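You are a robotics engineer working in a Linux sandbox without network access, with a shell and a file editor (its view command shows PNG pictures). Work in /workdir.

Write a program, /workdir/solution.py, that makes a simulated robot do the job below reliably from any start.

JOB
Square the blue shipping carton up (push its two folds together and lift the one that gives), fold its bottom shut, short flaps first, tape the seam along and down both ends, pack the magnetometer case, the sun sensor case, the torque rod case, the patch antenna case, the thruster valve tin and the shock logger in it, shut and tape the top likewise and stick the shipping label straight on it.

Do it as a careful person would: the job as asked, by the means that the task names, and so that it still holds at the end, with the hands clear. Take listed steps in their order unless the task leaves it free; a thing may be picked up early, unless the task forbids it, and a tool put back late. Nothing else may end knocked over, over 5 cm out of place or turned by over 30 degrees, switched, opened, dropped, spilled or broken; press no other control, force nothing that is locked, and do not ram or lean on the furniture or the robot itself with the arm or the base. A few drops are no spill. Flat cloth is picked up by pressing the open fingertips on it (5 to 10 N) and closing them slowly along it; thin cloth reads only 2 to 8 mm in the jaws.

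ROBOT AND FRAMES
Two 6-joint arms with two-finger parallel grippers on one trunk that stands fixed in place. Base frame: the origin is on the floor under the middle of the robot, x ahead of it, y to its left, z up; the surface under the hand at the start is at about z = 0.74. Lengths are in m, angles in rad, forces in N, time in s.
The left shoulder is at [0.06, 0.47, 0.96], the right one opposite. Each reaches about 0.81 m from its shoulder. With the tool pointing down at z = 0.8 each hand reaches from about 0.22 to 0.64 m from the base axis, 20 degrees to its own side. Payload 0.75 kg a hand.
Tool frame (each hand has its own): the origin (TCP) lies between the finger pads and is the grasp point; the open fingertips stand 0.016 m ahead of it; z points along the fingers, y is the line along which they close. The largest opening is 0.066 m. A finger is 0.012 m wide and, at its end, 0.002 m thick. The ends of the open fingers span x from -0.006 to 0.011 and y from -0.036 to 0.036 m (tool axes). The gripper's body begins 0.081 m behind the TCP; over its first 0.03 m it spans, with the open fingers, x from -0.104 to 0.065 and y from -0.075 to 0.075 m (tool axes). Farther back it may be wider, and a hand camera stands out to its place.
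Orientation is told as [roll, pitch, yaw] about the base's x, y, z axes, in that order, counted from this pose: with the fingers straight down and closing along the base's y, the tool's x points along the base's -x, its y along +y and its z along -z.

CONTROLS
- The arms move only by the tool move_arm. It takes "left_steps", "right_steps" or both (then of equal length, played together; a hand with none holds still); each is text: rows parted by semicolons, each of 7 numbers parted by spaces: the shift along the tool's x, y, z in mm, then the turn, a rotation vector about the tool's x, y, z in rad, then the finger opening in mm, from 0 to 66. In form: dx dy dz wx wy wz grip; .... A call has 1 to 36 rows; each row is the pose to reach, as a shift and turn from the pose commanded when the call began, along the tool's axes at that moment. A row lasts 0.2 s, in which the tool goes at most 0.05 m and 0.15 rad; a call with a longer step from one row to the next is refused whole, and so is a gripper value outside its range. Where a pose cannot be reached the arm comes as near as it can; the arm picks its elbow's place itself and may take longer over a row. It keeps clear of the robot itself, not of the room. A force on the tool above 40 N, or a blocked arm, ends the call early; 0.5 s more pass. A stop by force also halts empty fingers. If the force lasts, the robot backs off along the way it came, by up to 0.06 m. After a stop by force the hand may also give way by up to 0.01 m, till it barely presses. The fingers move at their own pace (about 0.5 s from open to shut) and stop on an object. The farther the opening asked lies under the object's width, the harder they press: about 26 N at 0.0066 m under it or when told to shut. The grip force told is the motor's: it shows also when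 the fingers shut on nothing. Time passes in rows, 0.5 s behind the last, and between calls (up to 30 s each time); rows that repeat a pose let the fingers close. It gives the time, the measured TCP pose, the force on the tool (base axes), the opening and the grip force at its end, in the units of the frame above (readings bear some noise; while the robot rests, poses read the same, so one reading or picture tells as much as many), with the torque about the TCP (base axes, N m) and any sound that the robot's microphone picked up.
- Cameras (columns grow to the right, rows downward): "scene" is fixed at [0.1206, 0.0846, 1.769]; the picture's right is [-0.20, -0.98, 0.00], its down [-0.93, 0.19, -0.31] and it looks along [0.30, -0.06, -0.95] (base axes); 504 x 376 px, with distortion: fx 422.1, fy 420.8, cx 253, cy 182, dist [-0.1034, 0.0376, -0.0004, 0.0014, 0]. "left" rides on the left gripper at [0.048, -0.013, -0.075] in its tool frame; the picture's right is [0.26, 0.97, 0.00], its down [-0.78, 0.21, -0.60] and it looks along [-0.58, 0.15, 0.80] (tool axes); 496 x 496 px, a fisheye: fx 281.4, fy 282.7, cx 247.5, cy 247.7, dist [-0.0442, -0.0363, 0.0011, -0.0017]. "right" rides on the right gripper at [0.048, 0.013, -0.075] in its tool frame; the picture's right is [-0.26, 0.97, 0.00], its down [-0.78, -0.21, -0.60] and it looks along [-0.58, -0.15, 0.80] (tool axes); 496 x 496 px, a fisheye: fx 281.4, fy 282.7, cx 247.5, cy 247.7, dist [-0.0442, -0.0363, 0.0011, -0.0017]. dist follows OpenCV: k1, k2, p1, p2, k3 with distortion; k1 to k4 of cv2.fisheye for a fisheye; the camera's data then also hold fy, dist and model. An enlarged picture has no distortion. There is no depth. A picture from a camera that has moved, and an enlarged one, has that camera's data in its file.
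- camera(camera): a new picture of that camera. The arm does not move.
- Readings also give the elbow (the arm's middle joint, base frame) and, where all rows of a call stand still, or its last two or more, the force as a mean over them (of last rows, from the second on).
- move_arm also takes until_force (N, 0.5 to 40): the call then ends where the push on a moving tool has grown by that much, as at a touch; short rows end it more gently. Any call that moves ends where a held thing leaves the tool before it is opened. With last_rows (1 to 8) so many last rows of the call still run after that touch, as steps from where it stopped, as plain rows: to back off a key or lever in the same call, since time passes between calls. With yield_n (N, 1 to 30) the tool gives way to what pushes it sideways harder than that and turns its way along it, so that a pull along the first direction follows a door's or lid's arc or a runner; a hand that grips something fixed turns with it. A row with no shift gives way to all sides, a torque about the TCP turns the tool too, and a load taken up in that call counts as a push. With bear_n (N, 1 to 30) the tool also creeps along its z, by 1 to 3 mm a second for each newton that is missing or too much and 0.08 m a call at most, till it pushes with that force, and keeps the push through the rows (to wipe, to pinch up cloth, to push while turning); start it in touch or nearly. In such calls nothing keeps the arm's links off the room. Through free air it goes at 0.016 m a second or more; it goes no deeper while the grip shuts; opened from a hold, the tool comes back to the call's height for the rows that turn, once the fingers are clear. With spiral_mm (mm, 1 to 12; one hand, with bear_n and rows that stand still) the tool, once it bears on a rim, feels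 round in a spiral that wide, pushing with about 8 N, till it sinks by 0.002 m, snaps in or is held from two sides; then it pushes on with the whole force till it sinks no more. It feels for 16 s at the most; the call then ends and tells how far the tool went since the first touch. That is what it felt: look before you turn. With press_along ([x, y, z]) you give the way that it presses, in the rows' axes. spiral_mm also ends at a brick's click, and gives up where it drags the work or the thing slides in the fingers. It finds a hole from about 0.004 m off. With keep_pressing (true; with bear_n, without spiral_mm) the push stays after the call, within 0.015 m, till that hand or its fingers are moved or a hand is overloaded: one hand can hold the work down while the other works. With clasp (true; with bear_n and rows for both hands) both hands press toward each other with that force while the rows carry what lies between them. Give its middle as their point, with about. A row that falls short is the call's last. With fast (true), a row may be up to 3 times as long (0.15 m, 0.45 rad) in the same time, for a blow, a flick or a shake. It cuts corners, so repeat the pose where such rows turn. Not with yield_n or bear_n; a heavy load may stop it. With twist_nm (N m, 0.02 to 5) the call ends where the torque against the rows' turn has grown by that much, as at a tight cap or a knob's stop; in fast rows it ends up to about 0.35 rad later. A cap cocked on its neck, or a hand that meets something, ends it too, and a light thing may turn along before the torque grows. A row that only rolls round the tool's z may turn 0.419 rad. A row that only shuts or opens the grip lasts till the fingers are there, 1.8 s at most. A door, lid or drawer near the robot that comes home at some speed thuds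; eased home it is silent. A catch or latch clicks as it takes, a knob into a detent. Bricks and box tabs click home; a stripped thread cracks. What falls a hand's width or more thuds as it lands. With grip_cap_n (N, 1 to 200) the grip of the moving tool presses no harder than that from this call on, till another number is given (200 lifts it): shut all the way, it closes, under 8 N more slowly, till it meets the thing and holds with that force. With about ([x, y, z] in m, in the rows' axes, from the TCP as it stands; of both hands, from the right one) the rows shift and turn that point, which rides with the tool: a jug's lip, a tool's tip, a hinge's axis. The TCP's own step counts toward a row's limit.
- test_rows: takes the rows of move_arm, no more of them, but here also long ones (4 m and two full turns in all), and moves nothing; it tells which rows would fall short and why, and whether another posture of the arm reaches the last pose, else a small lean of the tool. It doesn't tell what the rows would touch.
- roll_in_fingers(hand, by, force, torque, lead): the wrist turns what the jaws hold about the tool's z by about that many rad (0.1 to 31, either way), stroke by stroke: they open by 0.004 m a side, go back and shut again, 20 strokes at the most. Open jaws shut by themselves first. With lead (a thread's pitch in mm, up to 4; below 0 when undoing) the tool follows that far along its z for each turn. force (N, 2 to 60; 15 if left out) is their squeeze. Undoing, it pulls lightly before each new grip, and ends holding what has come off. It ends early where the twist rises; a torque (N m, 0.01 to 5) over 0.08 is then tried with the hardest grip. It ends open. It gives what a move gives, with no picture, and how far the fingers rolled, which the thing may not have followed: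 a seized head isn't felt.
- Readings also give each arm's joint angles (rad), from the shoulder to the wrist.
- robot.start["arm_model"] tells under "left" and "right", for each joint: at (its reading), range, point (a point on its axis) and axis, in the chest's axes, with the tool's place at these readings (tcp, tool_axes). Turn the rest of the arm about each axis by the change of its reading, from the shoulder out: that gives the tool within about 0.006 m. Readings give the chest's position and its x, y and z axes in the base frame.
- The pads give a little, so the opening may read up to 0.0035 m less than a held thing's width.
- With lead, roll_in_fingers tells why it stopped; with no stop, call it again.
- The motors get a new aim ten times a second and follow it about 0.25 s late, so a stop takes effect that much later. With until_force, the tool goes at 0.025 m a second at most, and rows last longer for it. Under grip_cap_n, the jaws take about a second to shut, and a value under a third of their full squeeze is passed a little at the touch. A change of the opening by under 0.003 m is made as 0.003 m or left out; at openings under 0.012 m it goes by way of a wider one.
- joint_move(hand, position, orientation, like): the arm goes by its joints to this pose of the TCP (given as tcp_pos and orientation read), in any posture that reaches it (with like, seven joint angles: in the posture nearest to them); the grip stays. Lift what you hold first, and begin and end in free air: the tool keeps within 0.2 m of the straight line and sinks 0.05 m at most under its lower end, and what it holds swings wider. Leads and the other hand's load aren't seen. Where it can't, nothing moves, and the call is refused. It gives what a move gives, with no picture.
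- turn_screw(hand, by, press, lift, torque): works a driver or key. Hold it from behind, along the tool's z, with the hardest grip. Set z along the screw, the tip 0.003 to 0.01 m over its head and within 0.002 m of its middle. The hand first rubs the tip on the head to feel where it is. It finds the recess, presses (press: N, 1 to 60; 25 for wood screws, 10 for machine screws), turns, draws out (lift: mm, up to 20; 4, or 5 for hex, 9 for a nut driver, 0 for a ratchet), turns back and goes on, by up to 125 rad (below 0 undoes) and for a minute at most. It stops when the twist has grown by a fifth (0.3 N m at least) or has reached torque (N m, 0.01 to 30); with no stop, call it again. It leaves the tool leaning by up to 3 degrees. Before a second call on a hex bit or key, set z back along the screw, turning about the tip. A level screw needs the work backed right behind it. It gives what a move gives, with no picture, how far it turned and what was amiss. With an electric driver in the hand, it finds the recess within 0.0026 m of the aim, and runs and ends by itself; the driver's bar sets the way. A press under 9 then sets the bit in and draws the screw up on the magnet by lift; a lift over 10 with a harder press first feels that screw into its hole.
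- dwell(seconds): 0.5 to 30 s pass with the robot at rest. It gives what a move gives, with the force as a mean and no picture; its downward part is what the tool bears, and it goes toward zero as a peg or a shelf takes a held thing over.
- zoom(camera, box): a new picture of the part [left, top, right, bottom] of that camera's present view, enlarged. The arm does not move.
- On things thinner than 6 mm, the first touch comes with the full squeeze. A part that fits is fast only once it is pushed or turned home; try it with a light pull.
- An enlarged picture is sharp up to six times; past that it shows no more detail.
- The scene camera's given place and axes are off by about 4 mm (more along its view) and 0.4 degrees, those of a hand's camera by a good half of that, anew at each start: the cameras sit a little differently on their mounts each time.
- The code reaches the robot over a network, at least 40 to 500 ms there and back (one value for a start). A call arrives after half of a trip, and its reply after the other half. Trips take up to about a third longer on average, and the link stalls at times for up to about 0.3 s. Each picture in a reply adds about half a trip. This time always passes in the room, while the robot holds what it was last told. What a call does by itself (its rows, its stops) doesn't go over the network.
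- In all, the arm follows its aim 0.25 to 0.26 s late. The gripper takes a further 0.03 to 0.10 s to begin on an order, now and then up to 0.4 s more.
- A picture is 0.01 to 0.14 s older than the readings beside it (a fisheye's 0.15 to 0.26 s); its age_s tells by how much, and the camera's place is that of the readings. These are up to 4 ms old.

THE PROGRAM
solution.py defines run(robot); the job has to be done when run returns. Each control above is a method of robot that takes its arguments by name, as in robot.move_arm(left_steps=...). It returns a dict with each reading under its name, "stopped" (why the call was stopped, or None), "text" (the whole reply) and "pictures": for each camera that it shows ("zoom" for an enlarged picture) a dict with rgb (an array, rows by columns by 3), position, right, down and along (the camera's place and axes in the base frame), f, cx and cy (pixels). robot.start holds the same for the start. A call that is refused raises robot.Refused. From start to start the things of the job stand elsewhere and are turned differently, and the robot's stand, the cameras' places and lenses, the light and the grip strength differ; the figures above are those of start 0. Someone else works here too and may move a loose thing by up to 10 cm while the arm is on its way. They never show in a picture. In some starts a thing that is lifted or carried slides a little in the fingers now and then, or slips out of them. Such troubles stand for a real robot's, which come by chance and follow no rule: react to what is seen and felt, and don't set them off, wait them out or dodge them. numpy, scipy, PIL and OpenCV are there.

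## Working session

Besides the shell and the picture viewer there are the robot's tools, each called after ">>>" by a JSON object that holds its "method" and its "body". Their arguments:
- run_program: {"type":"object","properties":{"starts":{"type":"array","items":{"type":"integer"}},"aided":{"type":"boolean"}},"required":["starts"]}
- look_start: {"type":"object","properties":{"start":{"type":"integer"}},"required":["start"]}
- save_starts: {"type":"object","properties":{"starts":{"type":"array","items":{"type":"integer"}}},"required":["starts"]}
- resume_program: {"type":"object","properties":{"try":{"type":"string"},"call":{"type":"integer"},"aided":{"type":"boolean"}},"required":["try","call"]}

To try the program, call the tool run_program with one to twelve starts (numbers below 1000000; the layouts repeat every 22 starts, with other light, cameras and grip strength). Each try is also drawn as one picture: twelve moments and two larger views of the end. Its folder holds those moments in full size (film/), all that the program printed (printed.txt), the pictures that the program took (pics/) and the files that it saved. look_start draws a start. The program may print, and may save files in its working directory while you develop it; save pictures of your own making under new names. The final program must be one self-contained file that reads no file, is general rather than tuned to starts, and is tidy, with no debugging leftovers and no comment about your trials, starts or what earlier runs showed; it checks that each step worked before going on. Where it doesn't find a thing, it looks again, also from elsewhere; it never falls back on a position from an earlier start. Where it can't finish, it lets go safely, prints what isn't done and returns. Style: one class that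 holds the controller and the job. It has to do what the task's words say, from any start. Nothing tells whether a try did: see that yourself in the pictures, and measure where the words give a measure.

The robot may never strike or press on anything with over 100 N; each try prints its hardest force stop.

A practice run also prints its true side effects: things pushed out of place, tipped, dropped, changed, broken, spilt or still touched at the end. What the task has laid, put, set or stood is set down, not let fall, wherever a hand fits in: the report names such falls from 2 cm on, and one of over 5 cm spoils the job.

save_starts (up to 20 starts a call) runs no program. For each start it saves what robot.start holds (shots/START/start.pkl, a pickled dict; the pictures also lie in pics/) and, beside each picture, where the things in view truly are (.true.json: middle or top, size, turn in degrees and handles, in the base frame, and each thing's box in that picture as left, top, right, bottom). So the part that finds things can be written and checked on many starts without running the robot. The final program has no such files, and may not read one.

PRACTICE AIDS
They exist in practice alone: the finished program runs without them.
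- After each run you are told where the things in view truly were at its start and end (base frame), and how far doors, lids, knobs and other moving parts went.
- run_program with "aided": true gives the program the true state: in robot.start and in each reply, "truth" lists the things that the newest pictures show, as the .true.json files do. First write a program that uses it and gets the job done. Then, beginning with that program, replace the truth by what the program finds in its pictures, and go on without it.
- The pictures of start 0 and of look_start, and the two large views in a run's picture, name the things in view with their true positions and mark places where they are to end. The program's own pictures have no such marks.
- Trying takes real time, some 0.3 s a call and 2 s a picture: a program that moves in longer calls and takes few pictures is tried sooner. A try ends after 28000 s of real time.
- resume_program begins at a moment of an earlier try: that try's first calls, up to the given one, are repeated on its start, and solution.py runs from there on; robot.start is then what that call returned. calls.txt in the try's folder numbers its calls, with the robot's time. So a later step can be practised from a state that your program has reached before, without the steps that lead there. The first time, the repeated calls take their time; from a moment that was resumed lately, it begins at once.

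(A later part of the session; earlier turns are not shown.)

```bash
cd /workdir/src; cat 65_tape.py; cat 70_pack.py
```

```text
    # ------------------------------------------------------------ taping

    def see_held(self, name, hand, spread):
        """Measure how a thing sits in a hand, from which it may be off by a spread in the hand's axes."""
        T, before = self.at(hand), (self.state.copy(), self.doubt.copy())
        self.expect(name, T @ inverse(self.holds[name]))
        R, lever = T[:3, :3], self.where(name)[:3, 3] - backed(T, TIP)[:3, 3]
        effect = np.block([[R, np.cross(R.T, lever).T], [np.zeros((3, 3)), R]]) * spread
        self.doubt[PART[name], PART[name]] = effect @ effect.T
        self.held[hand] = []
        seen = self.see(name, hand, 0.012) or self.see(name, hand, 0.04)
        self.hold(hand, name, inverse(self.where(name)) @ self.at(hand))
        self.state, self.doubt = before
        return seen

    def slant(self):
        """By how many degrees the gun dips in a hand that points straight down."""
        return math.degrees(math.asin(self.holds[GUN][0, 2]))

    def on_nose(self, G, degrees):
        """The hand's pose with the gun in it tipped onto its nose, which draws back so as to take up no more room."""
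        G = G @ pose((-0.057 * math.sin(rad(degrees)), 0, 0))
        return turned(G, G[:3, 1] * rad(degrees), apply(G, NOSE)) @ self.holds[GUN]

    def tipping(self, G):
        """The hand's poses while the gun, loose between the pads, turns from lying flat to how it is held."""
        T = self.on_nose(G, self.slant())
        pads = [backed(self.on_nose(G, degrees), TIP)[:3, 3] for degrees in np.linspace(0, self.slant(), 7)]
        return [shifted(T, p - pads[-1]) for p in pads]

    def raising(self, G):
        """The hand's poses from there on until the gun hangs over its place: steeply, or it would slip round."""
        poses = [self.on_nose(G, degrees) for degrees in np.linspace(self.slant(), min(self.slant() + 16, 70), 4)]
        return poses + [shifted(poses[-1], UP * 0.03 - G[:3, 0] * 0.01)]

    def gun_spot(self, G):
        """The gun's pose, turned a little if the wrist's stop is in the way there, and joint angles over its handle."""
        def path(G):
            T = self.tipping(G)[0]
            return {RIGHT: [backed(T, 0.09), T, self.raising(G)[-1]]}

        choices = [turned(G, UP * rad(turn), (G @ GUN_GRASP)[:3, 3]) for turn in (0, 4, -4, 8, -8, 12, -12, 16, -16)]
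        G, q = self.easiest("reach the tape gun", choices, path, GUN, "table", opening=0.04, most=0.4, laden=False)
        return G, q[RIGHT]

    def swing(self, goal):
        """Take the hand to a pose, turning the hanging gun round in free air near the right shoulder."""
        start = self.aim(RIGHT)
        first, last = [azimuth(T[:3, 1]) + SQUARE for T in (start, goal)]

        def path(choice):
            place, pitch, way = choice
            hands = [upright(place, yaw) @ pitched(pitch) @ pose(R=GUN_HOLD[:3, :3])
                     for yaw in first + np.linspace(0, way * (way * (last - first) % (2 * math.pi)), 7)]
            near, far = [shifted(blend(end, T, 0.3), UP * 0.5 * (place[2] - end[2, 3]))
                         for end, T in ((start, hands[0]), (goal, hands[-1]))]
            return [near, *hands, far, goal]

        places = (0.38, -0.47, 1.01), (0.33, -0.5, 1.01), (0.4, -0.56, 1.01), (0.36, -0.45, 1.1)
        gap, best = self.room(RIGHT), (0, None)
        for choice in itertools.product(places, (72, 62), (1, -1)):
            ease = rehearse(RIGHT, [start, *path(choice)], gap, self.posture(RIGHT), best[0])[0]
            best = (ease * 1.05, choice) if ease > best[0] else best
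        if best[0]:
            self.move({RIGHT: path(best[1])}, 0.1)
        else:
            self.travel(RIGHT, goal, near=self.posture(RIGHT), speed=0.1)

    def topple_gun(self):
        """Tip the gun, which a fall has left standing on its roll, onto the side on which it lay."""
        G = self.where(GUN)
        back, top = unit(G[:3, 2] * (1, 1, 0)), apply(G, ROLL) + UP * 0.036

        def path(choice):
            turn, tilt, sign = choice
            out = rot(UP * rad(turn)) @ unit((top - SHOULDER[RIGHT]) * (1, 1, 0))
            return {RIGHT: [pointing(top + back * by + UP * up, out, tilt, x=out * sign)
                            for by, up in ((0.05, 0.06), (0.05, 0), (-0.035, 0), (-0.02, 0.07))]}

        choices = [(turn, tilt, sign) for tilt in (0, 20, 40) for turn in (0, 40, -40) for sign in (-1, 1)]
        choice, q = self.easiest("lay the tape gun flat", choices, path, GUN, opening=0, most=0.6)
        self.travel(RIGHT, q[RIGHT], 0)
        self.move(path(choice), 0.03)
        self.expect(GUN, shifted(G, -back * 0.07))
        self.fallen.add(GUN)
        self.park(RIGHT)

    def take_gun(self):
        """Take the gun by its handle and tip it onto its nose, so that it hangs from the hand at a slant."""
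        self.holds[GUN] = GUN_HOLD
        self.check_place(GUN)
        if abs(self.where(GUN)[2, 2]) < 0.5:
            self.topple_gun()
            self.check_place(GUN)
        if self.where(GUN)[2, 2] < 0.5:
            raise Failed("the tape gun doesn't lie right side up")
        self.approach(GUN, lambda: {RIGHT: (self.gun_spot(self.where(GUN))[1], 0.04)})
        self.gun_place = self.where(GUN) if self.gun_place is None else self.gun_place
        G = self.gun_spot(self.where(GUN))[0]
        self.move({RIGHT: self.tipping(G)[0]}, 0.06)
        self.set_grip({RIGHT: 0})
        if abs(self.gap(RIGHT) - 0.022) > 0.004:
            raise Failed("the tape gun's handle isn't between the fingers")
        self.hold(RIGHT, GUN, GUN_HOLD)
        self.set_grip({RIGHT: 0}, grip_cap_n=10)
        self.move({RIGHT: self.tipping(G)}, 0.05, rest=2)
        self.set_grip({RIGHT: 0}, grip_cap_n=200)
        self.move({RIGHT: self.raising(G)[:-1]}, 0.05)
        self.load[RIGHT] = 0.3, apply(inverse(GUN_HOLD), (0.02, -0.005, -0.005))
        self.move({RIGHT: self.raising(G)[-1]}, 0.05)
        self.see_gun()
        self.swing(self.stroke(self.where(CARTON))[0])

    def see_gun(self):
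        return self.see_held(GUN, RIGHT, vec(0.005, 0.001, 0.005, 0.03, 0.1, 0.03))

    def lift_gun(self):
        """Take the gun from wherever it is at the carton to where the stroke begins."""
        T = self.where(CARTON)
        along, across, height = apply(inverse(T) @ self.at(RIGHT) @ inverse(self.holds[GUN]), ROLLER)
        if abs(across) < 0.05:
            self.roll((along, max(height - TOP, 0.04), along * 200), (-0.165, 0.045, -10), speed=0.06)

    def return_gun(self):
        if not self.holding[RIGHT] and self.has_moved(GUN, self.gun_place, 0.03):
            self.take_gun()
        if self.holding[RIGHT]:
            self.put_gun_back()

    def put_gun_back(self):
        G = self.gun_spot(self.gun_place)[0]
        self.swing(self.raising(G)[-1])
        self.see_gun()
        self.move({RIGHT: self.raising(G)[-2::-1]}, 0.04)
        self.set_grip({RIGHT: 0}, grip_cap_n=10)
        self.load[RIGHT] = NO_LOAD
        self.move({RIGHT: self.tipping(G)[::-1]}, 0.05, rest=2)
        self.let_go(RIGHT, 0.04)
        self.move({RIGHT: backed(self.aim(RIGHT), 0.09)})
        self.expect(GUN, G)
        self.holds[GUN] = GUN_HOLD
        self.park(RIGHT)
        self.check_place(GUN)

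    def rolling(self, T, *points):
        """The hand's poses for the gun's roller to be at points (along the seam, over the top, lean of the gun)."""
        guns = [facing((along, 0, TOP + height), (0, 1, 0), x=(-math.sin(rad(lean)), 0, -math.cos(rad(lean))))
                for along, height, lean in points]
        return [T @ gun @ pose(-ROLLER) @ self.holds[GUN] for gun in guns]

    def stroke(self, T):
        return self.rolling(T, (-0.165, 0.03, -15), (-0.152, -0.045, -48), (-0.135, 0.012, -48), (-0.11, 0.03, -5),
                            (0, 0.012, 5), (0.126, 0.012, 28), (0.155, 0, 68), (0.135, -0.055, 68), (0.16, 0.07, 40))

    def seam_search(self, T):
        return ([(along, turn) for turn in (10, 30, 50) for along in (0, 0.04)],
                lambda choice: {LEFT: [shifted(self.straddle(T), UP * 0.04), self.beside_seam(T, choice)]}, 0.04)

    def ease_of_taping(self, T, most=0.9):
        at_gun = placed(inverse(self.where(GUN) @ GUN_GRASP) @ T, self.hull())
        most = min(most, clearance(np.vstack([finger_balls(0.04), PALM]), at_gun) / 0.035)
        return self.ease_of(([0], lambda _: {RIGHT: self.stroke(T)}, 0.02), self.long_flap_search(LEFT, T),
                            self.seam_search(T), self.long_flap_search(RIGHT, T), most=most)

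    def roll(self, *points, speed=0.025):
        """Lead the gun's roller through points. Tells whether tape was heard to come off the roll."""
        def reachable(along, height, lean):
            poses = self.rolling(self.where(CARTON), *[(along, height, lean * share) for share in np.linspace(1, 0.6, 11)])
            return next((T for T in poses if spare_reach(RIGHT, T) > 0.012), poses[-1])

        self.heard.clear()
        if not self.move({RIGHT: [reachable(*point) for point in points]}, speed, rest=1):
            raise Failed("the tape gun was stopped")
        return "rip" in self.heard

    def press_roller(self, point, inward):
        """Step the roller from a point in the air into the card, until it trails its aim or pries the fingers open.

        Gives the point that is then aimed at.
        """
        def trails(aim):
            self.roll(aim)
            G = inverse(self.where(CARTON)) @ self.at(RIGHT) @ inverse(self.holds[GUN])
            return vec((aim[:2] - (apply(G, ROLLER) - UP * TOP)[::2]) @ inward[:2], self.gap(RIGHT))

        self.roll(point, speed=0.04)
        self.see_gun()
        free = trails(point + inward * 0.006)
        for depth in np.arange(0.02, 0.052, 0.003):
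            if (trails(point + inward * depth) - free > (0.009, 0.0004)).any():
                return point + inward * depth
        raise Failed("the tape gun doesn't meet the carton")

    def tape_stretch(self, point, inward, firmer, onward):
        """Set the roller on and roll it onward, again and harder if no tape is heard. Gives the aim at the end."""
        for aim in self.press_roller(point, inward) + np.outer(firmer + vec(0, 0.003, 0.006, 0.009), inward):
            if self.roll(aim, aim + onward, speed=0.02):
                return aim + onward
        raise Failed("the tape doesn't stick")

    def tape_wall(self, side, first, last, leans):
        """Tape an end wall from one height to another. The squarer the gun stands on it, the less it pries the fingers."""
        def path(lean):
            return {RIGHT: self.rolling(self.where(CARTON), (side * 0.155, first, lean), (side * 0.135, -0.058, lean))}

        try:
            lean = self.easiest("", leans, path, CARTON, least=0.39, most=0.4)[0]
        except Failed:
            lean = leans[-1]
        return self.tape_stretch(vec(side * 0.155, first, lean), vec(-side, 0, 0), 0.004, vec(0, last - first, 0))

    def hold_beside_seam(self):
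        T = self.where(CARTON)
        choice, q = self.easiest("hold the carton", *self.seam_search(T)[:2], CARTON, opening=0.04)
        H = self.beside_seam(T, choice)
        if self.at(LEFT)[2, 3] > H[2, 3] + 0.04:
            self.travel(LEFT, q[LEFT])
        self.move({LEFT: [shifted(self.straddle(T), UP * 0.04), (shifted(H, UP * 0.04), 0.04)]}, 0.1)
        self.move({LEFT: self.pressing(LEFT, H, -UP * 11)}, 0.04)

    def roll_off_top(self, height):
        self.roll((0.06, height, 12), (0.126, height + 0.002, 28), (0.138, height + 0.016, 35), (0.157, 0.028, 50))

    def tear_off(self):
        """Draw the gun away, which parts the tape, and clear the top. Tells whether all of the seam is seen taped."""
        self.roll((0.16, 0.07, 40), speed=0.06)
        self.move({LEFT: shifted(self.at(LEFT), UP * 0.06 - self.where(CARTON)[:3, 1] * 0.04)})
        self.park(LEFT)
        self.roll((0.05, 0.05, 20), (-0.165, 0.045, -10), speed=0.08)
        self.see_carton([90] * 4, (48, 90, 48, 90))
        seam = apply(self.where(CARTON), [(u, 0, TOP) for u in np.linspace(-0.11, 0.11, 12)])
        view = self.view(SCENE, seam)
        return (sample(likeness(TAPE, view), project(view, seam)) > 0.5).all()

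    def lay_tape(self):
        """Roll the tape up the right end wall, along the seam and down the left end wall."""
        landing, down = vec(-0.108, 0.034, -5), vec(0, -1, 0)
        along = self.tape_wall(-1, -0.042, 0.002, (-60, -56, -52, -48))[0]
        self.roll((along, 0.004, -45), (along, 0.03, -35), (-0.108, 0.034, -12))
        height = self.tape_stretch(landing, down, 0.006, vec(0.078, 0, 5))[1]
        self.hold_beside_seam()
        self.roll_off_top(height)
        along, height, _ = self.tape_wall(1, -0.005, -0.048, (82, 78, 74, 70, 66))
        self.roll((along, height, 60), (0.155, height, 50))
        for firmer in (0.007, 0.01, None):
            if self.tear_off():
                return
            if firmer:
                self.hold_beside_seam()
                aim = self.press_roller(landing, down) + down * firmer
                self.roll(aim)
                self.roll_off_top(aim[1])
        raise Failed("the tape has a gap")

    # ------------------------------------------------------------ packing

    def item_grasps(self, name, pitches):
        """Ways (hand pose in the thing's frame, width, pitch) to take a thing from the table by two of its sides."""
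        T = self.where(name)
        edges = [e for e in self.boxes(name)[:, 1:].reshape(-1, 3) if abs(e[2]) < 0.002 and 0.009 < math.hypot(*e) < 0.029]
        for roll, pitch, edge, sign in itertools.product((0, 12, -12), pitches, edges, (1, -1)):
            tip = (*T[:2, 3], TABLE + 0.006 + 0.00011 * abs(pitch) + 0.0005 * abs(roll))
            yield inverse(T) @ facing(tip, -UP, y=edge * sign) @ rolled(roll) @ pitched(pitch), 2 * math.hypot(*edge), pitch

    def best_grasp(self, name, then=lambda hand, grasp: 1):
        """The easiest (ease, hand, grasp, joint angles over it); then(hand, grasp) tells how easy it is to go on with it."""
        T, best = self.where(name), (0,)

        def path(grasp):
            H = T @ grasp[0]
            return {hand: [backed(H, 0.085), H, shifted(backed(H, 0.03), UP * 0.03)]}

        for hand, pitch in itertools.product(sorted(HANDS, key=lambda hand: math.dist(SHOULDER[hand], T[:3, 3])), PITCHES):
            grasps = list(self.item_grasps(name, [pitch]))
            try:
                grasp, q = self.easiest("take the " + name, grasps, path, name, "table", least=1.2 * best[0], most=0.7,
                                        opening=grasps[0][1] + 0.018)
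            except Failed:
                continue
            ease = min(self.ease, then(hand, grasp))
            if ease > 1.2 * best[0]:
                best = ease, hand, grasp, q[hand]
        return best

    def glide(self, hand, path, speed, slack=0.008):
        """Lead a hand along a path. Tells whether nothing holds it back at the end."""
        return self.move({hand: path}, speed, rest=1) and np.linalg.norm(self.lag(hand)) < slack

    def pick(self, name, *then):
        """Take a thing up from the table. Gives the hand that holds it, and the grasp."""
        chosen = []

        def plan():
            ease, *chosen[:] = self.best_grasp(name, *then)
            if not ease:
                raise Failed(f"there is no room to take the {name}")
            self.park(OTHER[chosen[0]])
            return {chosen[0]: (chosen[2], chosen[1][1] + 0.018)}

        self.approach(name, plan)
        hand, (hold, width, _), _ = chosen
        H = self.where(name) @ hold
        if not (self.glide(hand, [backed(H, 0.035), backed(H, 0.012)], 0.07) and self.glide(hand, H, 0.03)):
            raise Failed(f"the fingers don't get round the {name}")
        self.set_grip({hand: 0})
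        if abs(self.gap(hand) - width) > 0.006:
            raise Failed(f"the {name} isn't between the fingers")
        self.hold(hand, name, hold)
        self.move({hand: [shifted(H, UP * 0.012), shifted(backed(H, 0.03), UP * 0.03)]}, 0.05)
        return chosen[:2]

    def put(self, hand, name, path, q):
        """Take what a hand holds down a path, set it on what it meets in the last stretch, and go back the same way."""
        self.travel(hand, q)
        if not self.glide(hand, path[1:-1], 0.07, 0.012):
            raise Failed(f"something is in the way of the {name}")
        for t in (0.35, 0.7, 1):
            if not self.glide(hand, blend(path[-2], path[-1], t), 0.03):
                break
        T = self.at(hand) @ inverse(self.holds[name])
        self.let_go(hand, self.gap(hand) + 0.013)
        self.move({hand: path[-2::-1]}, 0.07)
        return T

    def draw_nearer(self, name):
        """Draw a thing toward a shoulder, with the fingertips pressed on its top, if there is room for that."""
        T, boxes, others = self.where(name), self.boxes(name), self.surroundings(name, "table")
        top, balls = vec(*T[:2, 3], corners(boxes)[..., 2].max()), balls_round(boxes)

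        def shift(hand, turn):
            return rot(UP * rad(turn)) @ unit((SHOULDER[hand] - top) * (1, 1, 0)) * 0.09

        def path(choice):
            hand, turn, tilt, swivel = choice
            by = shift(hand, turn)
            H = pointing(top - unit(by) * min(ITEMS[name][:2]) / 4, -unit(shift(hand, swivel)), tilt, x=-UP)
            return {hand: [shifted(backed(H, 0.04), UP * 0.04), shifted(H, UP * 0.008), H, shifted(H, by),
                           shifted(H, by + UP * 0.05)]}

        choices = [(hand, turn, tilt, swivel) for turn in (0, 25, -25, 50, -50) for hand in HANDS
                   if min(clearance(balls + (*shift(hand, turn) * t, 0), others) for t in (0.3, 0.6, 1)) > 0.003
                   for tilt in (30, 40, 50) for swivel in (0, 25, -25)]
        try:
            choice, q = self.easiest("", choices, path, name, opening=0.016, least=0.2, most=0.6)
        except Failed:
            return
        hand = choice[0]
        _, over, first, last, away = path(choice)[hand]
        self.park(OTHER[hand])
        self.travel(hand, q[hand], 0.016)
        self.move({hand: over}, 0.06)
        self.move({hand: [self.pressing(hand, H, -UP * 6) for H in (first, last)] + [away]}, 0.03)
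        self.expect(name, shifted(T, shift(*choice[:2])))
        self.park(hand)
        self.check_place(name)

    def set_aside(self, name, ease):
        """Move a thing to where it is out of the way and easy to reach, if ease() is low and that can be done."""
        if name in self.fallen:
            self.check_place(name)
        for _ in range(2):
            if ease() < 0.3 and self.best_grasp(name)[0] < 0.3:
                self.draw_nearer(name)
        if ease() < 0.3 and self.best_grasp(name)[0]:
            self.put_aside(self.pick(name)[0])

    def put_aside(self, hand):
        """Set what a hand holds down on a free place that is easy to reach."""
        name = self.holding[hand]
        T, hold = self.taken_from[name], self.holds[name]
        taken = np.vstack([self.surroundings("table", "platform"), self.work_space()])

        def path(choice):
            place, turn = choice
            H = turned(T @ hold, UP * turn, T[:3, 3])
            H = shifted(H, place - T[:3, 3] - UP * 0.001)
            return {hand: [shifted(backed(H, 0.03), UP * 0.04), shifted(H, UP * 0.02), H]}

        places = [p for p in level_grid((self.edge + 0.07, -0.6), (0.6, 0.6), 0.025, T[2, 3]).reshape(-1, 3)
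                  if 0.3 < math.dist(p[:2], SHOULDER[hand][:2]) < 0.53]
        places.sort(key=lambda p: math.dist(p, T[:3, 3]) - 8 * min(clearance(vec(*p, 0)[None], taken), 0.085))
        lying = azimuth((T @ hold)[:3, 0])
        choices = [(p, azimuth(SHOULDER[hand] - p) - lying + rad(turn)) for p in places[:12] for turn in (0, 60, -60)]
        choice, q = self.easiest("set down the " + name, choices, path, "table", most=0.6)
        self.expect(name, resting_on(self.put(hand, name, path(choice)[hand], q[hand]), T))
        self.park(hand)
        self.check_place(name)

    def work_space(self, longer=0.07, wider=0.11, ahead=0.02):
        """Where the carton is going to stand, with a margin."""
        x, y = self.spots(ACROSS)[0][:2, 3]
        return box((x + ahead, y, TABLE), (WIDTH + wider, LENGTH + longer, 0.4))

    def make_room(self):
        """Clear the carton's place, and bring in what would be hard to reach once it stands there."""
        def ease():
            carton, self.fixtures[CARTON] = self.base.pop(CARTON), self.work_space(0.04, 0.04, 0)
            ease = self.best_grasp(name)[0]
            self.base[CARTON] = carton
            del self.fixtures[CARTON]
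            return ease * (clearance(balls_round(self.boxes(name)), self.work_space()) > 0)

        self.look_round()
        for name in ITEMS:
            if not self.attempt(self.set_aside, name, ease):
                self.clear_hands()

    def slot_search(self, hand, name, grasp, T):
        """Ways for a held thing into its slot.

        The gripper's rail is nearly as wide as the carton. So the hand leans to the slot, and keeps each end of the
        rail away from its flap while that end passes the rim.
        """
        (x, y), (hold, width, own) = SLOTS[name], grasp
        ends = carton_boxes(SQUARE, np.zeros(4), SQUARE)[[3, 4, 9, 10]]
        body = np.vstack([finger_balls(width + 0.013), PALM])

        def path(choice):
            sign, pitch, lean = choice
            roll = math.degrees(math.asin(y / (0.112 * math.cos(rad(pitch)))))
            R = rolled(roll) @ facing((0, 0, 0), -UP, y=(0, sign, 0)) @ pitched(pitch)
            thing = corners(placed(R @ inverse(hold), SHAPES[name])).reshape(-1, 3)
            low = shifted(R, vec(x, y, FLOOR - thing[:, 2].min()) - thing.mean(0) * (1, 1, 0))
            to_rim = HINGE[0] + FLAP - np.sort(apply(low, RAIL)[:, 2].reshape(2, 2, 2).min(axis=(0, 2)))
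            first, second = [shifted(low, (0, aside * np.sign(y), up))
                             for aside, up in zip((0.005, -0.008), to_rim + (-0.005, 0.008))]
            high = turned(first, (0, rad(lean) * (1 if hand == LEFT else -1), 0), first[:3, 3])
            high = shifted(high, (-0.3 * x, 0, 0.215 - to_rim[0]))
            return [high, blend(high, first, 0.5), first, second, shifted(low, UP * 0.04), low]

        def margin(choice):
            return min(clearance(np.c_[apply(H, body[:, :3]), body[:, 3]], ends) for H in path(choice))

        pitches = [own + more for more in (0, 6, -6, 12, -12, 18, -18, 24, -24)
                   if -37 < own + more < 31 and ITEMS[name][0] * abs(more) < 1.5]
        choices = ((sign, pitch, lean) for least, most in ((0.011, 1), (0.004, 0.011)) for pitch in pitches
                   for lean in (0, 15, 30) for sign in (1, -1) if least < margin((sign, pitch, lean)) <= most)
        return choices, lambda choice: {hand: [T @ H for H in path(choice)]}, width

    def ease_of_packing(self, T, most=0.9):
        for name in filter(self.base.__contains__, ITEMS):
            hand = min(HANDS, key=lambda hand: math.dist(SHOULDER[hand], self.where(name)[:3, 3]))
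            most = max(self.ease_of(self.slot_search(hand, name, next(self.item_grasps(name, [pitch])), T), most=most)
                       for pitch in (12, -24))
        return most

    def fell_in(self, name):
        """Tells whether a thing that slipped out of the hand went into the carton."""
        def over_carton(margin):
            return (np.abs(apply(inverse(self.where(CARTON)), self.where(name)[:3, 3])[:2]) < vec(LENGTH, WIDTH) / 2 + margin).all()

        likely = over_carton(0.05)
        try:
            self.check_place(name)
        except Failed:
            if likely:
                return True
            raise
        return over_carton(0)

    def pack(self, name):
        def ease(hand, grasp):
            return self.ease_of(self.slot_search(hand, name, grasp, self.where(CARTON)), most=0.7)

        if name in self.fallen and self.fell_in(name):
            del self.base[name]
            return
        self.check_place(name)
        if self.best_grasp(name, ease)[0] < 0.3:
            self.see_carton()
            if self.ease_of_packing(self.where(CARTON)) < 0.3:
                self.park(*HANDS)
                self.slide_open(ACROSS, self.ease_of_packing)
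            self.set_aside(name, lambda: self.best_grasp(name, ease)[0])
        hand, grasp = self.pick(name, ease)
        self.see_carton()
        choices, path, _ = self.slot_search(hand, name, grasp, self.where(CARTON))
        choice, q = self.easiest("pack the " + name, choices, path, CARTON, most=0.7, laden=False)
        self.put(hand, name, path(choice)[hand], q[hand])
```

```bash
cd /workdir/src; cat 30_motion.py; cat 80_job.py
```

```text
class Packer:
    """The controller and the job."""

    def __init__(self, robot):
        self.robot = robot
        self.reading = robot.start
        self.state = np.zeros(sum(len(spread) for spread in SPREADS.values()))
        self.doubt = np.diag(np.concatenate(list(SPREADS.values())) ** 2)
        self.base, self.lower_flaps, self.gun_place, self.edge, self.ease = {}, 0, None, None, 0
        self.fixtures = {"platform": PLATFORM, "table": box((0.7, 0, TABLE - 0.1), (1.1, 2.4, 0.2))}
        self.holding, self.held = dict.fromkeys(HANDS), {hand: [] for hand in HANDS}
        self.grip = {hand: OPEN for hand in HANDS}
        self.load = {hand: NO_LOAD for hand in HANDS}
        self.sent, self.joints, self.side, self.stance = {}, {}, {}, {}
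        self.holds, self.taken_from, self.fallen, self.heard = {GUN: GUN_HOLD}, {}, set(), []
        self.skew, self.stopped = 0, None
        self.lenses = robot.start["pictures"]
        self.mounts = {hand: inverse(self.read_pose(hand)) @ camera_pose(self.lenses[hand]) for hand in HANDS}
        self.random = np.random.default_rng(0)
        for hand in HANDS:
            self.hold_still(hand)

    # ------------------------------------------------------------ moving

    def call(self, control, **arguments):
        reply = getattr(self.robot, control)(**arguments)
        if "left_tcp_pos" in reply:
            self.reading = reply
        self.heard += re.findall(r"\b(?:rip|snap|thud)\b", reply["text"])
        return reply

    def read_pose(self, hand):
        R = Rotation.from_euler("xyz", self.reading[hand + "_orientation"]).as_matrix() @ FINGERS_DOWN
        return backed(pose(self.reading[hand + "_tcp_pos"], R), -TIP)

    def read_joints(self, hand):
        q = np.delete(self.reading[hand + "_joint angles"], 2) * JOINT_SIGN[hand]
        exact = solve(hand, self.read_pose(hand), q)
        return q if exact is None else exact

    def hold_still(self, hand):
        """Command the hand to stay where it is, so that the pose that further rows start from is known."""
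        q = self.joints[hand] = self.read_joints(hand)
        self.side[hand] = np.zeros(6)
        self.sent[hand] = forward(hand, q + drag(hand, q, self.side[hand], self.load[hand]))
        T = backed(self.sent[hand], TIP)
        self.call("joint_move", hand=hand, position=T[:3, 3].tolist(), like=np.insert(q * JOINT_SIGN[hand], 2, 0).tolist(),
                  orientation=Rotation.from_matrix(T[:3, :3] @ FINGERS_DOWN).as_euler("xyz").tolist())

    def offsets(self, hand):
        return self.state[PART["zero", hand]] + self.state[PART["play", hand]]

    def at(self, hand):
        """Where the hand truly is."""
        return forward(hand, self.read_joints(hand) + self.offsets(hand))

    def aim(self, hand):
        """Where the hand was last told to be."""
        return forward(hand, self.joints[hand] + self.offsets(hand))

    def lag(self, hand):
        """How far something holds the fingertips off their aim."""
        return self.at(hand)[:3, 3] - self.aim(hand)[:3, 3]

    def gap(self, hand):
        return self.reading[hand + "_finger_gap"]

    def send(self, rows, **options):
        """Play rows of (joint angles, opening) for one hand or both. Tells whether they ran to their end."""
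        aims = {}
        for hand in rows:
            aims[hand] = [(self.sent[hand], self.grip[hand])]
            for q, opening in rows[hand]:
                self.side[hand] = np.clip(self.side[hand] + (q - self.joints[hand]) / 0.0015, -1, 1)
                self.joints[hand], self.grip[hand] = q, opening
                aims[hand].append((forward(hand, q + drag(hand, q, self.side[hand], self.load[hand])), opening))
        fine = {hand: [] for hand in rows}
        for i in range(len(aims[hand]) - 1):
            steps = [apart(backed(a[i][0], TIP), backed(a[i + 1][0], TIP)) for a in aims.values()]
            parts = 1 + int((np.array(steps) / (0.048, 0.145)).max())
            for hand, a in aims.items():
                fine[hand] += [(blend(a[i][0], a[i + 1][0], (k + 1) / parts), a[i + 1][1]) for k in range(parts)]
        for first in range(0, len(fine[hand]), 36):
            text = {}
            for hand in rows:
                origin, lines = inverse(backed(self.sent[hand], TIP)), []
                for T, opening in fine[hand][first:first + 36]:
                    step = origin @ backed(T, TIP)
                    numbers = [*step[:3, 3] * 1000, *rotvec(step[:3, :3]), min(opening, OPEN) * 1000]
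                    lines.append(" ".join(f"{n:.5f}" for n in numbers))
                    self.sent[hand] = T
                text[hand + "_steps"] = "; ".join(lines)
            reply = self.call("move_arm", **text, **options)
            self.stopped, short = reply["stopped"], "out of reach" in reply["text"]
            for hand in HANDS if self.stopped else rows if short else ():
                self.hold_still(hand)
            for hand, name in self.holding.items():
                if name and ("left the tool" in str(self.stopped) if name == LABEL else self.gap(hand) < 0.008):
                    self.lose(hand)
            if self.stopped or short:
                return False
        return True

    def move(self, paths, speed=0.15, rest=0, **options):
        """Lead one hand or both through key poses, each a pose or a pair of pose and opening."""
        keys = {}
        for hand, path in paths.items():
            keys[hand] = [(self.aim(hand), self.grip[hand])]
            for key in path if isinstance(path, list) else [path]:
                keys[hand].append(key if isinstance(key, tuple) else (key, keys[hand][-1][1]))
        rows = {hand: [(self.joints[hand], None)] for hand in paths}
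        for i in range(len(keys[hand]) - 1):
            steps = np.array([apart(k[i][0], k[i + 1][0]) for k in keys.values()])
            parts = 1 + int((steps / (0.2 * speed, min(0.125, 1.2 * speed))).max())
            for part in range(parts):
                goals = {hand: self.joints_for(hand, blend(k[i][0], k[i + 1][0], (part + 1) / parts), rows[hand][-1][0])
                         for hand, k in keys.items()}
                shoulder = max(abs(q[1] - rows[hand][-1][0][1]) for hand, q in goals.items())
                for hand, q in goals.items():
                    between = np.linspace(rows[hand][-1][0], q, 2 + int(shoulder / (0.4 * speed + 0.002)))
                    rows[hand] += [(q, keys[hand][i + 1][1]) for q in between[1:]]
        return self.send({hand: r[1:] + r[-1:] * rest for hand, r in rows.items()}, **options)

    def joints_for(self, hand, T, near):
        """What the joints have to read for the hand to be at a pose, or as near as it gets to one just out of reach."""
        T = shifted(T, unit(SHOULDER[hand] - backed(T, HAND)[:3, 3]) * np.clip(0.004 - spare_reach(hand, T), 0, 0.008))
        q = solve(hand, T, near + self.offsets(hand))
        if q is None:
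            raise Failed(f"the {hand} hand can't reach {np.round(T[:3, 3], 2)}")
        return q - self.offsets(hand)

    def pressing(self, hand, T, force):
        """The aim that makes the soft arm push with a force while its fingertips are at a pose."""
        q = solve(hand, T, self.posture(hand))
        if q is None:
            return T
        _, points, axes = chain(hand, q)
        return forward(hand, q + COMPLIANCE * (np.cross(T[:3, 3] - points, force) * axes).sum(1))

    def set_grip(self, openings, **options):
        return self.send({hand: [(self.joints[hand], g)] * 3 for hand, g in openings.items()}, **options)

    def hold(self, hand, name, hold):
        """Note that a hand, at a pose in a thing's frame, has taken that thing up."""
        self.holding[hand], self.holds[name] = name, hold
        self.held[hand] = [balls_round(placed(inverse(hold), SHAPES[name]))]
        self.taken_from.setdefault(name, self.where(name))
        del self.base[name]

    def lose(self, hand):
        name = self.holding[hand]
        self.expect(name, resting_on(self.at(hand) @ inverse(self.holds[name]), self.taken_from[name]))
        self.fallen.add(name)
        self.let_go(hand, 0.04)
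        raise Failed(f"the {name} slipped out of the {hand} hand")

    def let_go(self, hand, opening):
        self.taken_from.pop(self.holding[hand], None)
        self.holding[hand], self.held[hand], self.load[hand] = None, [], NO_LOAD
        self.set_grip({hand: opening}, grip_cap_n=200)

    # ------------------------------------------------------------ finding a way

    def surroundings(self, *but):
        """The boxes of all that is known to stand about, save the things named."""
        return np.vstack([boxes for name, boxes in self.fixtures.items() if name not in but]
                         + [self.boxes(name) for name in self.base if name not in but])

    def posture(self, hand):
        return self.joints[hand] + self.offsets(hand)

    def room(self, hand, *but, opening=None, laden=True):
        """A function that tells how far the arm, at some joint angles, keeps from all but the things or the arm named."""
        boxes, other = self.surroundings(*but), OTHER[hand]
        other = arm_balls(other, PARK[other] if other in but else self.posture(other), self.grip[other], *self.held[other])

        def gap(q):
            balls = arm_balls(hand, q, self.grip[hand] if opening is None else opening, *self.held[hand] * laden)
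            return min(clearance(balls, boxes), (cdist(balls[:, :3], other[:, :3]) - balls[:, 3:] - other[:, 3]).min())
        return gap

    def way(self, hand, goal, opening, margin):
        """The shortest clear way to some joint angles that is found among postures round its two ends."""
        start, gap = self.posture(hand), self.room(hand, opening=opening)
        ends = [(forward(hand, q), q, gap(q)) for q in (start, goal)]

        def clear(q):
            T = forward(hand, q)
            needed = min(margin, *[own - 0.004 + 6 * margin * np.dot(apart(T, end), (1, 0.1)) for end, _, own in ends])
            return joint_room(q) > 0.03 and gap(q) > needed

        def stops():
            for end, q, _ in ends:
                for by in (0.06, 0.12, 0.2):
                    for T in (backed(end, by), shifted(end, UP * by), shifted(backed(end, by), UP * by)):
                        yield solve(hand, T, q)
            for _ in range(60):
                q = start + (goal - start) * self.random.random()
                q[:3] += (PARK[hand] - q)[:3] * self.random.random(3) ** 2
                yield q + self.random.normal(0, 0.2, 6)

        nodes, checked, more = [start, goal], {}, stops()
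        while True:
            cost = cdist(np.multiply(nodes, SWING), np.multiply(nodes, SWING)) + 0.05
            for pair, good in checked.items():
                cost[pair] *= good
            before, route = dijkstra(cost, indices=0, return_predecessors=True)[1], [1]
            while route[0] > 0:
                route.insert(0, before[route[0]])
            if route[0] < 0:
                fresh = [q for q in more if q is not None and clear(q)]
                if not fresh:
                    return None
                nodes += fresh
                continue
            for pair in zip(route, route[1:]):
                if pair not in checked:
                    checked[pair] = all(map(clear, np.linspace(*[nodes[i] for i in pair], 3 + int(cost[pair] / 0.02))))
                if not checked[pair]:
                    break
            else:
                return [nodes[i] for i in route]

    def travel(self, hand, goal, opening=None, near=None, speed=0.2):
        """Take the hand through free air to a pose or to joint angles."""
        q = goal if np.ndim(goal) == 1 else solve(hand, goal, near)
        opening = self.grip[hand] if opening is None else opening
        for _ in range(3):
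            ways = (self.way(hand, q, opening, margin) for margin in (0.035, 0.025, 0.018, 0.012) if q is not None)
            way = next(filter(None, ways), None)
            if not way:
                raise Failed(f"there is no clear way for the {hand} hand")
            self.forget(("play", hand))
            rows = []
            for a, b in zip(way, way[1:]):
                poses = [forward(hand, between) for between in np.linspace(a, b, 9)]
                parts = 1 + int(8 * (np.array(list(map(apart, poses, poses[1:]))) / (0.2 * speed, 0.65 * speed)).max())
                rows += [(between - self.offsets(hand), opening) for between in np.linspace(a, b, parts + 1)[1:]]
            if self.send({hand: rows}) and np.abs(self.read_joints(hand) - self.joints[hand]).max() < 1:
                return
            if self.stopped:
                break
            self.hold_still(hand)
        raise Failed(f"the {hand} hand was stopped on its way")

    def park(self, *hands):
        for hand in hands:
            if np.abs(self.joints[hand] - PARK[hand]).max() > 0.2:
                self.travel(hand, PARK[hand])

    def easiest(self, what, choices, paths, *but, least=0, most=0.9, **hand_as):
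        """Of several choices the one whose paths, given for each hand, are easiest; the earlier of equal ones.

        Gives that choice and, for each hand, the joint angles to begin with; self.ease tells how easy it is.
        """
        gaps = {hand: self.room(hand, *HANDS, *but, **hand_as) for hand in HANDS}
        self.ease, best = least, None
        for choice in choices:
            if self.ease >= most:
                break
            tried = {hand: rehearse(hand, poses, gaps[hand], least=self.ease) for hand, poses in paths(choice).items()}
            ease = min(most, *[ease for ease, _ in tried.values()])
            if ease > self.ease * (1.05 if best else 1):
                self.ease, best = ease, (choice, {hand: q for hand, (_, q) in tried.items()})
        if not best:
            raise Failed(f"there is no room to {what}")
        return best

    def ease_of(self, *searches, most=0.9):
        """How easy the hardest of several things is, each given as the choices and paths for easiest()."""
        try:
            for choices, paths, opening in searches:
                self.easiest("", choices, paths, CARTON, opening=opening, most=most)
                most = self.ease
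        except Failed:
            return 0
        return most

    # ------------------------------------------------------------ the job

    def shut_and_tape(self):
        """Fold the upper flaps, the short ones first, and tape them, going on from where they are seen to be."""
        self.see_carton(self.flaps(), *[(a, 88, b, 88) for a, b in ((0, 0), (48, 48), (90, 48), (48, 90))], (0, 0, 0, 0))
        if self.flaps()[1::2].min() < 76:
            self.fold_short_flaps()
        if self.flaps()[::2].max() < 20:
            self.slide_open(ASLANT, self.ease_of_taping)
        self.fold_long_flaps()
        self.take_gun()
        self.lay_tape()

    def turn_over(self):
        if not self.lower_flaps:
            self.lower_flaps = SQUARE
            self.expect_carton(self.where(CARTON) @ rolled(180), (90, 0, 0, 0, 0))
        self.make_room()
        self.stand_up(self.ease_of_packing)

    def clear_hands(self):
        """Draw the hands back from what they touch, lay down what they hold, and park them."""
        for hand in sorted(HANDS, key=lambda hand: bool(self.holding[hand])):
            name, T = self.holding[hand], self.at(hand)
            if not name and self.reading[hand + "_grip_force"] > 5:
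                self.let_go(hand, self.gap(hand) + 0.015)
            path = [T, backed(T, 0.008), shifted(backed(T, 0.012), UP * 0.06)]
            if T[2, 3] < 1 and rehearse(hand, path, start=self.posture(hand))[0]:
                self.move({hand: path}, 0.06)
            if name == GUN:
                self.lift_gun()
                self.put_gun_back()
            elif name in ITEMS:
                self.put_aside(hand)
            self.park(hand)

    def attempt(self, step, *arguments):
        """Do a step. After a mishap, clear the hands and begin it anew. Tells whether it got done."""
        for again in range(4):
            try:
                if again:
                    self.clear_hands()
                step(*arguments)
                return True
            except (Failed, self.robot.Refused) as mishap:
                print(f"Mishap: {mishap}.")
        return False

    def steps(self):
        return [("find the things", self.survey), ("check the arms by their cameras", self.calibrate),
                ("make room", self.make_room), ("square the carton up", self.square_up),
                ("stand it bottom up", self.stand_up), ("shut and tape its bottom", self.shut_and_tape),
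                ("put the tape gun down", self.return_gun), ("turn the carton over", self.turn_over),
                *[("pack the " + name, self.pack, name) for name in ITEMS],
                ("shut and tape the top", self.shut_and_tape), ("put the tape gun back", self.return_gun),
                ("stick the label on", self.label), ("see that the label is straight", self.check_label)]

    def do_job(self):
        undone, stuck = [], False
        for words, step, *arguments in self.steps():
            if stuck or not self.attempt(step, *arguments):
                undone.append(words)
                stuck = stuck or step != self.return_gun
        self.attempt(self.clear_hands)
        print(f"Not done: {'; '.join(undone)}." if undone else "The carton is packed, taped and labelled.")


def run(robot):
    Packer(robot).do_job()
```

```bash
cd /workdir/runs/107_start60; ls | head -100 | tr '\n' ' '; tail -40 log.txt
```

```text
calls.txt f0006_carton.png f0009_magnetometer.png f0010_sun.png f0011_torque.png f0012_patch.png f0013_patch.png f0014_thruster.png f0015_shock.png f0017_tape.png f0018_shipping.png f0021_carton.png f0024_carton.png f0027_carton.png f0030_carton.png f0034_carton.png f0037_carton.png f0040_carton.png f0043_carton.png f0045_magnetometer.png f0045_patch.png f0045_shock.png f0045_sun.png f0045_tape.png f0045_thruster.png f0045_torque.png f0048_sun.png f0057_sun.png f0058_sun.png f0060_sun.png f0062_sun.png f0065_sun.png f0078_sun.png f0081_torque.png f0094_torque.png f0095_carton.png f0099_carton.png f0101_carton.png f0112_carton.png f0116_carton.png f0118_carton.png f0129_carton.png f0130_magnetometer.png f0130_patch.png f0130_shock.png f0130_sun.png f0130_tape.png f0130_thruster.png f0130_torque.png f0131_patch.png f0135_carton.png f0137_carton.png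 f0148_carton.png f0149_carton.png f0153_carton.png f0155_carton.png f0162_carton.png f0163_magnetometer.png f0163_patch.png f0163_shock.png f0163_sun.png f0163_tape.png f0163_thruster.png f0163_torque.png f0167_carton.png f0169_carton.png f0179_carton.png f0183_carton.png f0185_carton.png f0191_carton.png f0192_tape.png f0195_tape.png f0204_tape.png f0210_tape.png f0222_tape.png f0237_tape.png f0252_carton.png f0257_tape.png f0264_tape.png f0266_magnetometer.png f0266_patch.png f0266_shock.png f0266_sun.png f0266_tape.png f0266_thruster.png f0266_torque.png f0267_thruster.png f0268_magnetometer.png f0268_patch.png f0268_shock.png f0268_sun.png f0268_tape.png f0268_thruster.png f0268_torque.png f0269_thruster.png f0274_carton.png f0276_carton.png f0286_carton.png f0287_magnetometer.png f0287_patch.png   [671] fit thruster left 0.00 [0.174 0.388 0.756] 0.0  [-1.   0.3  0.1  1.9 -1.4 -3. ]
  [673] fit thruster left 0.00 [0.17  0.283 0.756] 0.0  [-1.   0.3  0.1  1.9 -1.4 -3. ]
  [675] fit thruster left 0.00 [0.17  0.316 0.756] 0.0  [-1.   0.3  0.1  1.9 -1.4 -3. ]
  [686] fit thruster scene 0.70 [ 0.207 -0.635  0.756] 0.0  
  easiest take the thruster valve tin ['T', 0.048, 24] {'r': (0.97, [-0.5, 0.2, 2.2, -0.2, 1.1, -0.4])}
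  [689] fit thruster right 0.00 [ 0.207 -0.635  0.756] 0.0  [-0.2 -0.1  0.1 -0.4  0.3  2.5]
  [690] fit thruster scene 0.00 [ 0.207 -0.635  0.756] 0.0  
  [692] fit thruster scene 0.78 [ 0.206 -0.641  0.756] 0.0  
  easiest take the thruster valve tin ['T', 0.048, -24] {'r': (0.87, [-0.6, 0.2, 2.2, -0.2, 1.1, 2.7])}
  [695] fit thruster right 0.00 [ 0.206 -0.641  0.756] 0.0  [-0.2 -0.1  0.1 -0.4  0.3  2.5]
  [696] fit thruster scene 0.00 [ 0.206 -0.641  0.756] 0.0  
  [698] fit thruster scene 0.75 [ 0.206 -0.641  0.756] 0.0  
  easiest take the thruster valve tin ['T', 0.048, -24] {'r': (0.87, [-0.6, 0.2, 2.2, -0.2, 1.1, 2.7])}
  [701] fit thruster right 0.00 [ 0.206 -0.641  0.756] 0.0  [-0.2 -0.1  0.1 -0.4  0.3  2.5]
  [702] fit thruster scene 0.00 [ 0.206 -0.641  0.756] 0.0  
  [704] fit thruster scene 0.70 [ 0.206 -0.641  0.756] 0.0  
Mishap: the thruster valve tin isn't where it was seen.
  [705] fit thruster scene 0.78 [ 0.206 -0.642  0.756] 0.0  
  easiest take the thruster valve tin ['T', 0.048, -24] {'r': (0.88, [-0.6, 0.2, 2.2, -0.2, 1.1, 2.7])}
  [708] fit thruster right 0.00 [ 0.206 -0.642  0.756] 0.0  [-0.2 -0.1  0.1 -0.4  0.3  2.5]
  [709] fit thruster scene 0.00 [ 0.206 -0.642  0.756] 0.0  
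  [711] fit thruster scene 0.75 [ 0.207 -0.641  0.756] 0.0  
  easiest take the thruster valve tin ['T', 0.048, -24] {'r': (0.87, [-0.6, 0.2, 2.2, -0.2, 1.1, 2.7])}
  [714] fit thruster right 0.00 [ 0.207 -0.641  0.756] 0.0  [-0.2 -0.1  0.1 -0.4  0.3  2.5]
  [715] fit thruster scene 0.00 [ 0.207 -0.641  0.756] 0.0  
  [717] fit thruster scene 0.68 [ 0.206 -0.642  0.756] 0.0  
  easiest take the thruster valve tin ['T', 0.048, -24] {'r': (0.88, [-0.6, 0.2, 2.2, -0.2, 1.1, 2.7])}
  [720] fit thruster right 0.00 [ 0.206 -0.642  0.756] 0.0  [-0.2 -0.1  0.1 -0.4  0.3  2.5]
  [721] fit thruster scene 0.00 [ 0.206 -0.642  0.756] 0.0  
  [723] fit thruster scene 0.78 [ 0.206 -0.642  0.756] 0.0  
  easiest take the thruster valve tin ['T', 0.048, -24] {'r': (0.88, [-0.6, 0.2, 2.2, -0.2, 1.1, 2.7])}
  [726] fit thruster right 0.00 [ 0.206 -0.642  0.756] 0.0  [-0.2 -0.1  0.1 -0.4  0.3  2.5]
  [727] fit thruster scene 0.00 [ 0.206 -0.642  0.756] 0.0  
  [729] fit thruster scene 0.67 [ 0.206 -0.641  0.756] 0.0  
Mishap: the thruster valve tin isn't where it was seen.
 truth ([0.437, 0.04, 0.792], -89.0, 90) bbf=90 bw=88 fbf=90 lbf=90 lw=92 btf=1 ftf=0 ltf=-0 rw=92 rbf=90 rtf=-0
checkpoint s12 call 729
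NOT DONE pack the thruster valve tin
 truth ([0.437, 0.04, 0.792], -89.0, 90) bbf=90 bw=88 fbf=90 lbf=90 lw=92 btf=1 ftf=0 ltf=-0 rw=92 rbf=90 rtf=-0
[729] t=1257 end | l [0.151 0.609 1.042] e[ 0 -2 -1] F[1 0 0] g66.1 | r [ 0.152 -0.611  1.045] e[1 0 2] F[ 1 -1 -1] g63.8
```

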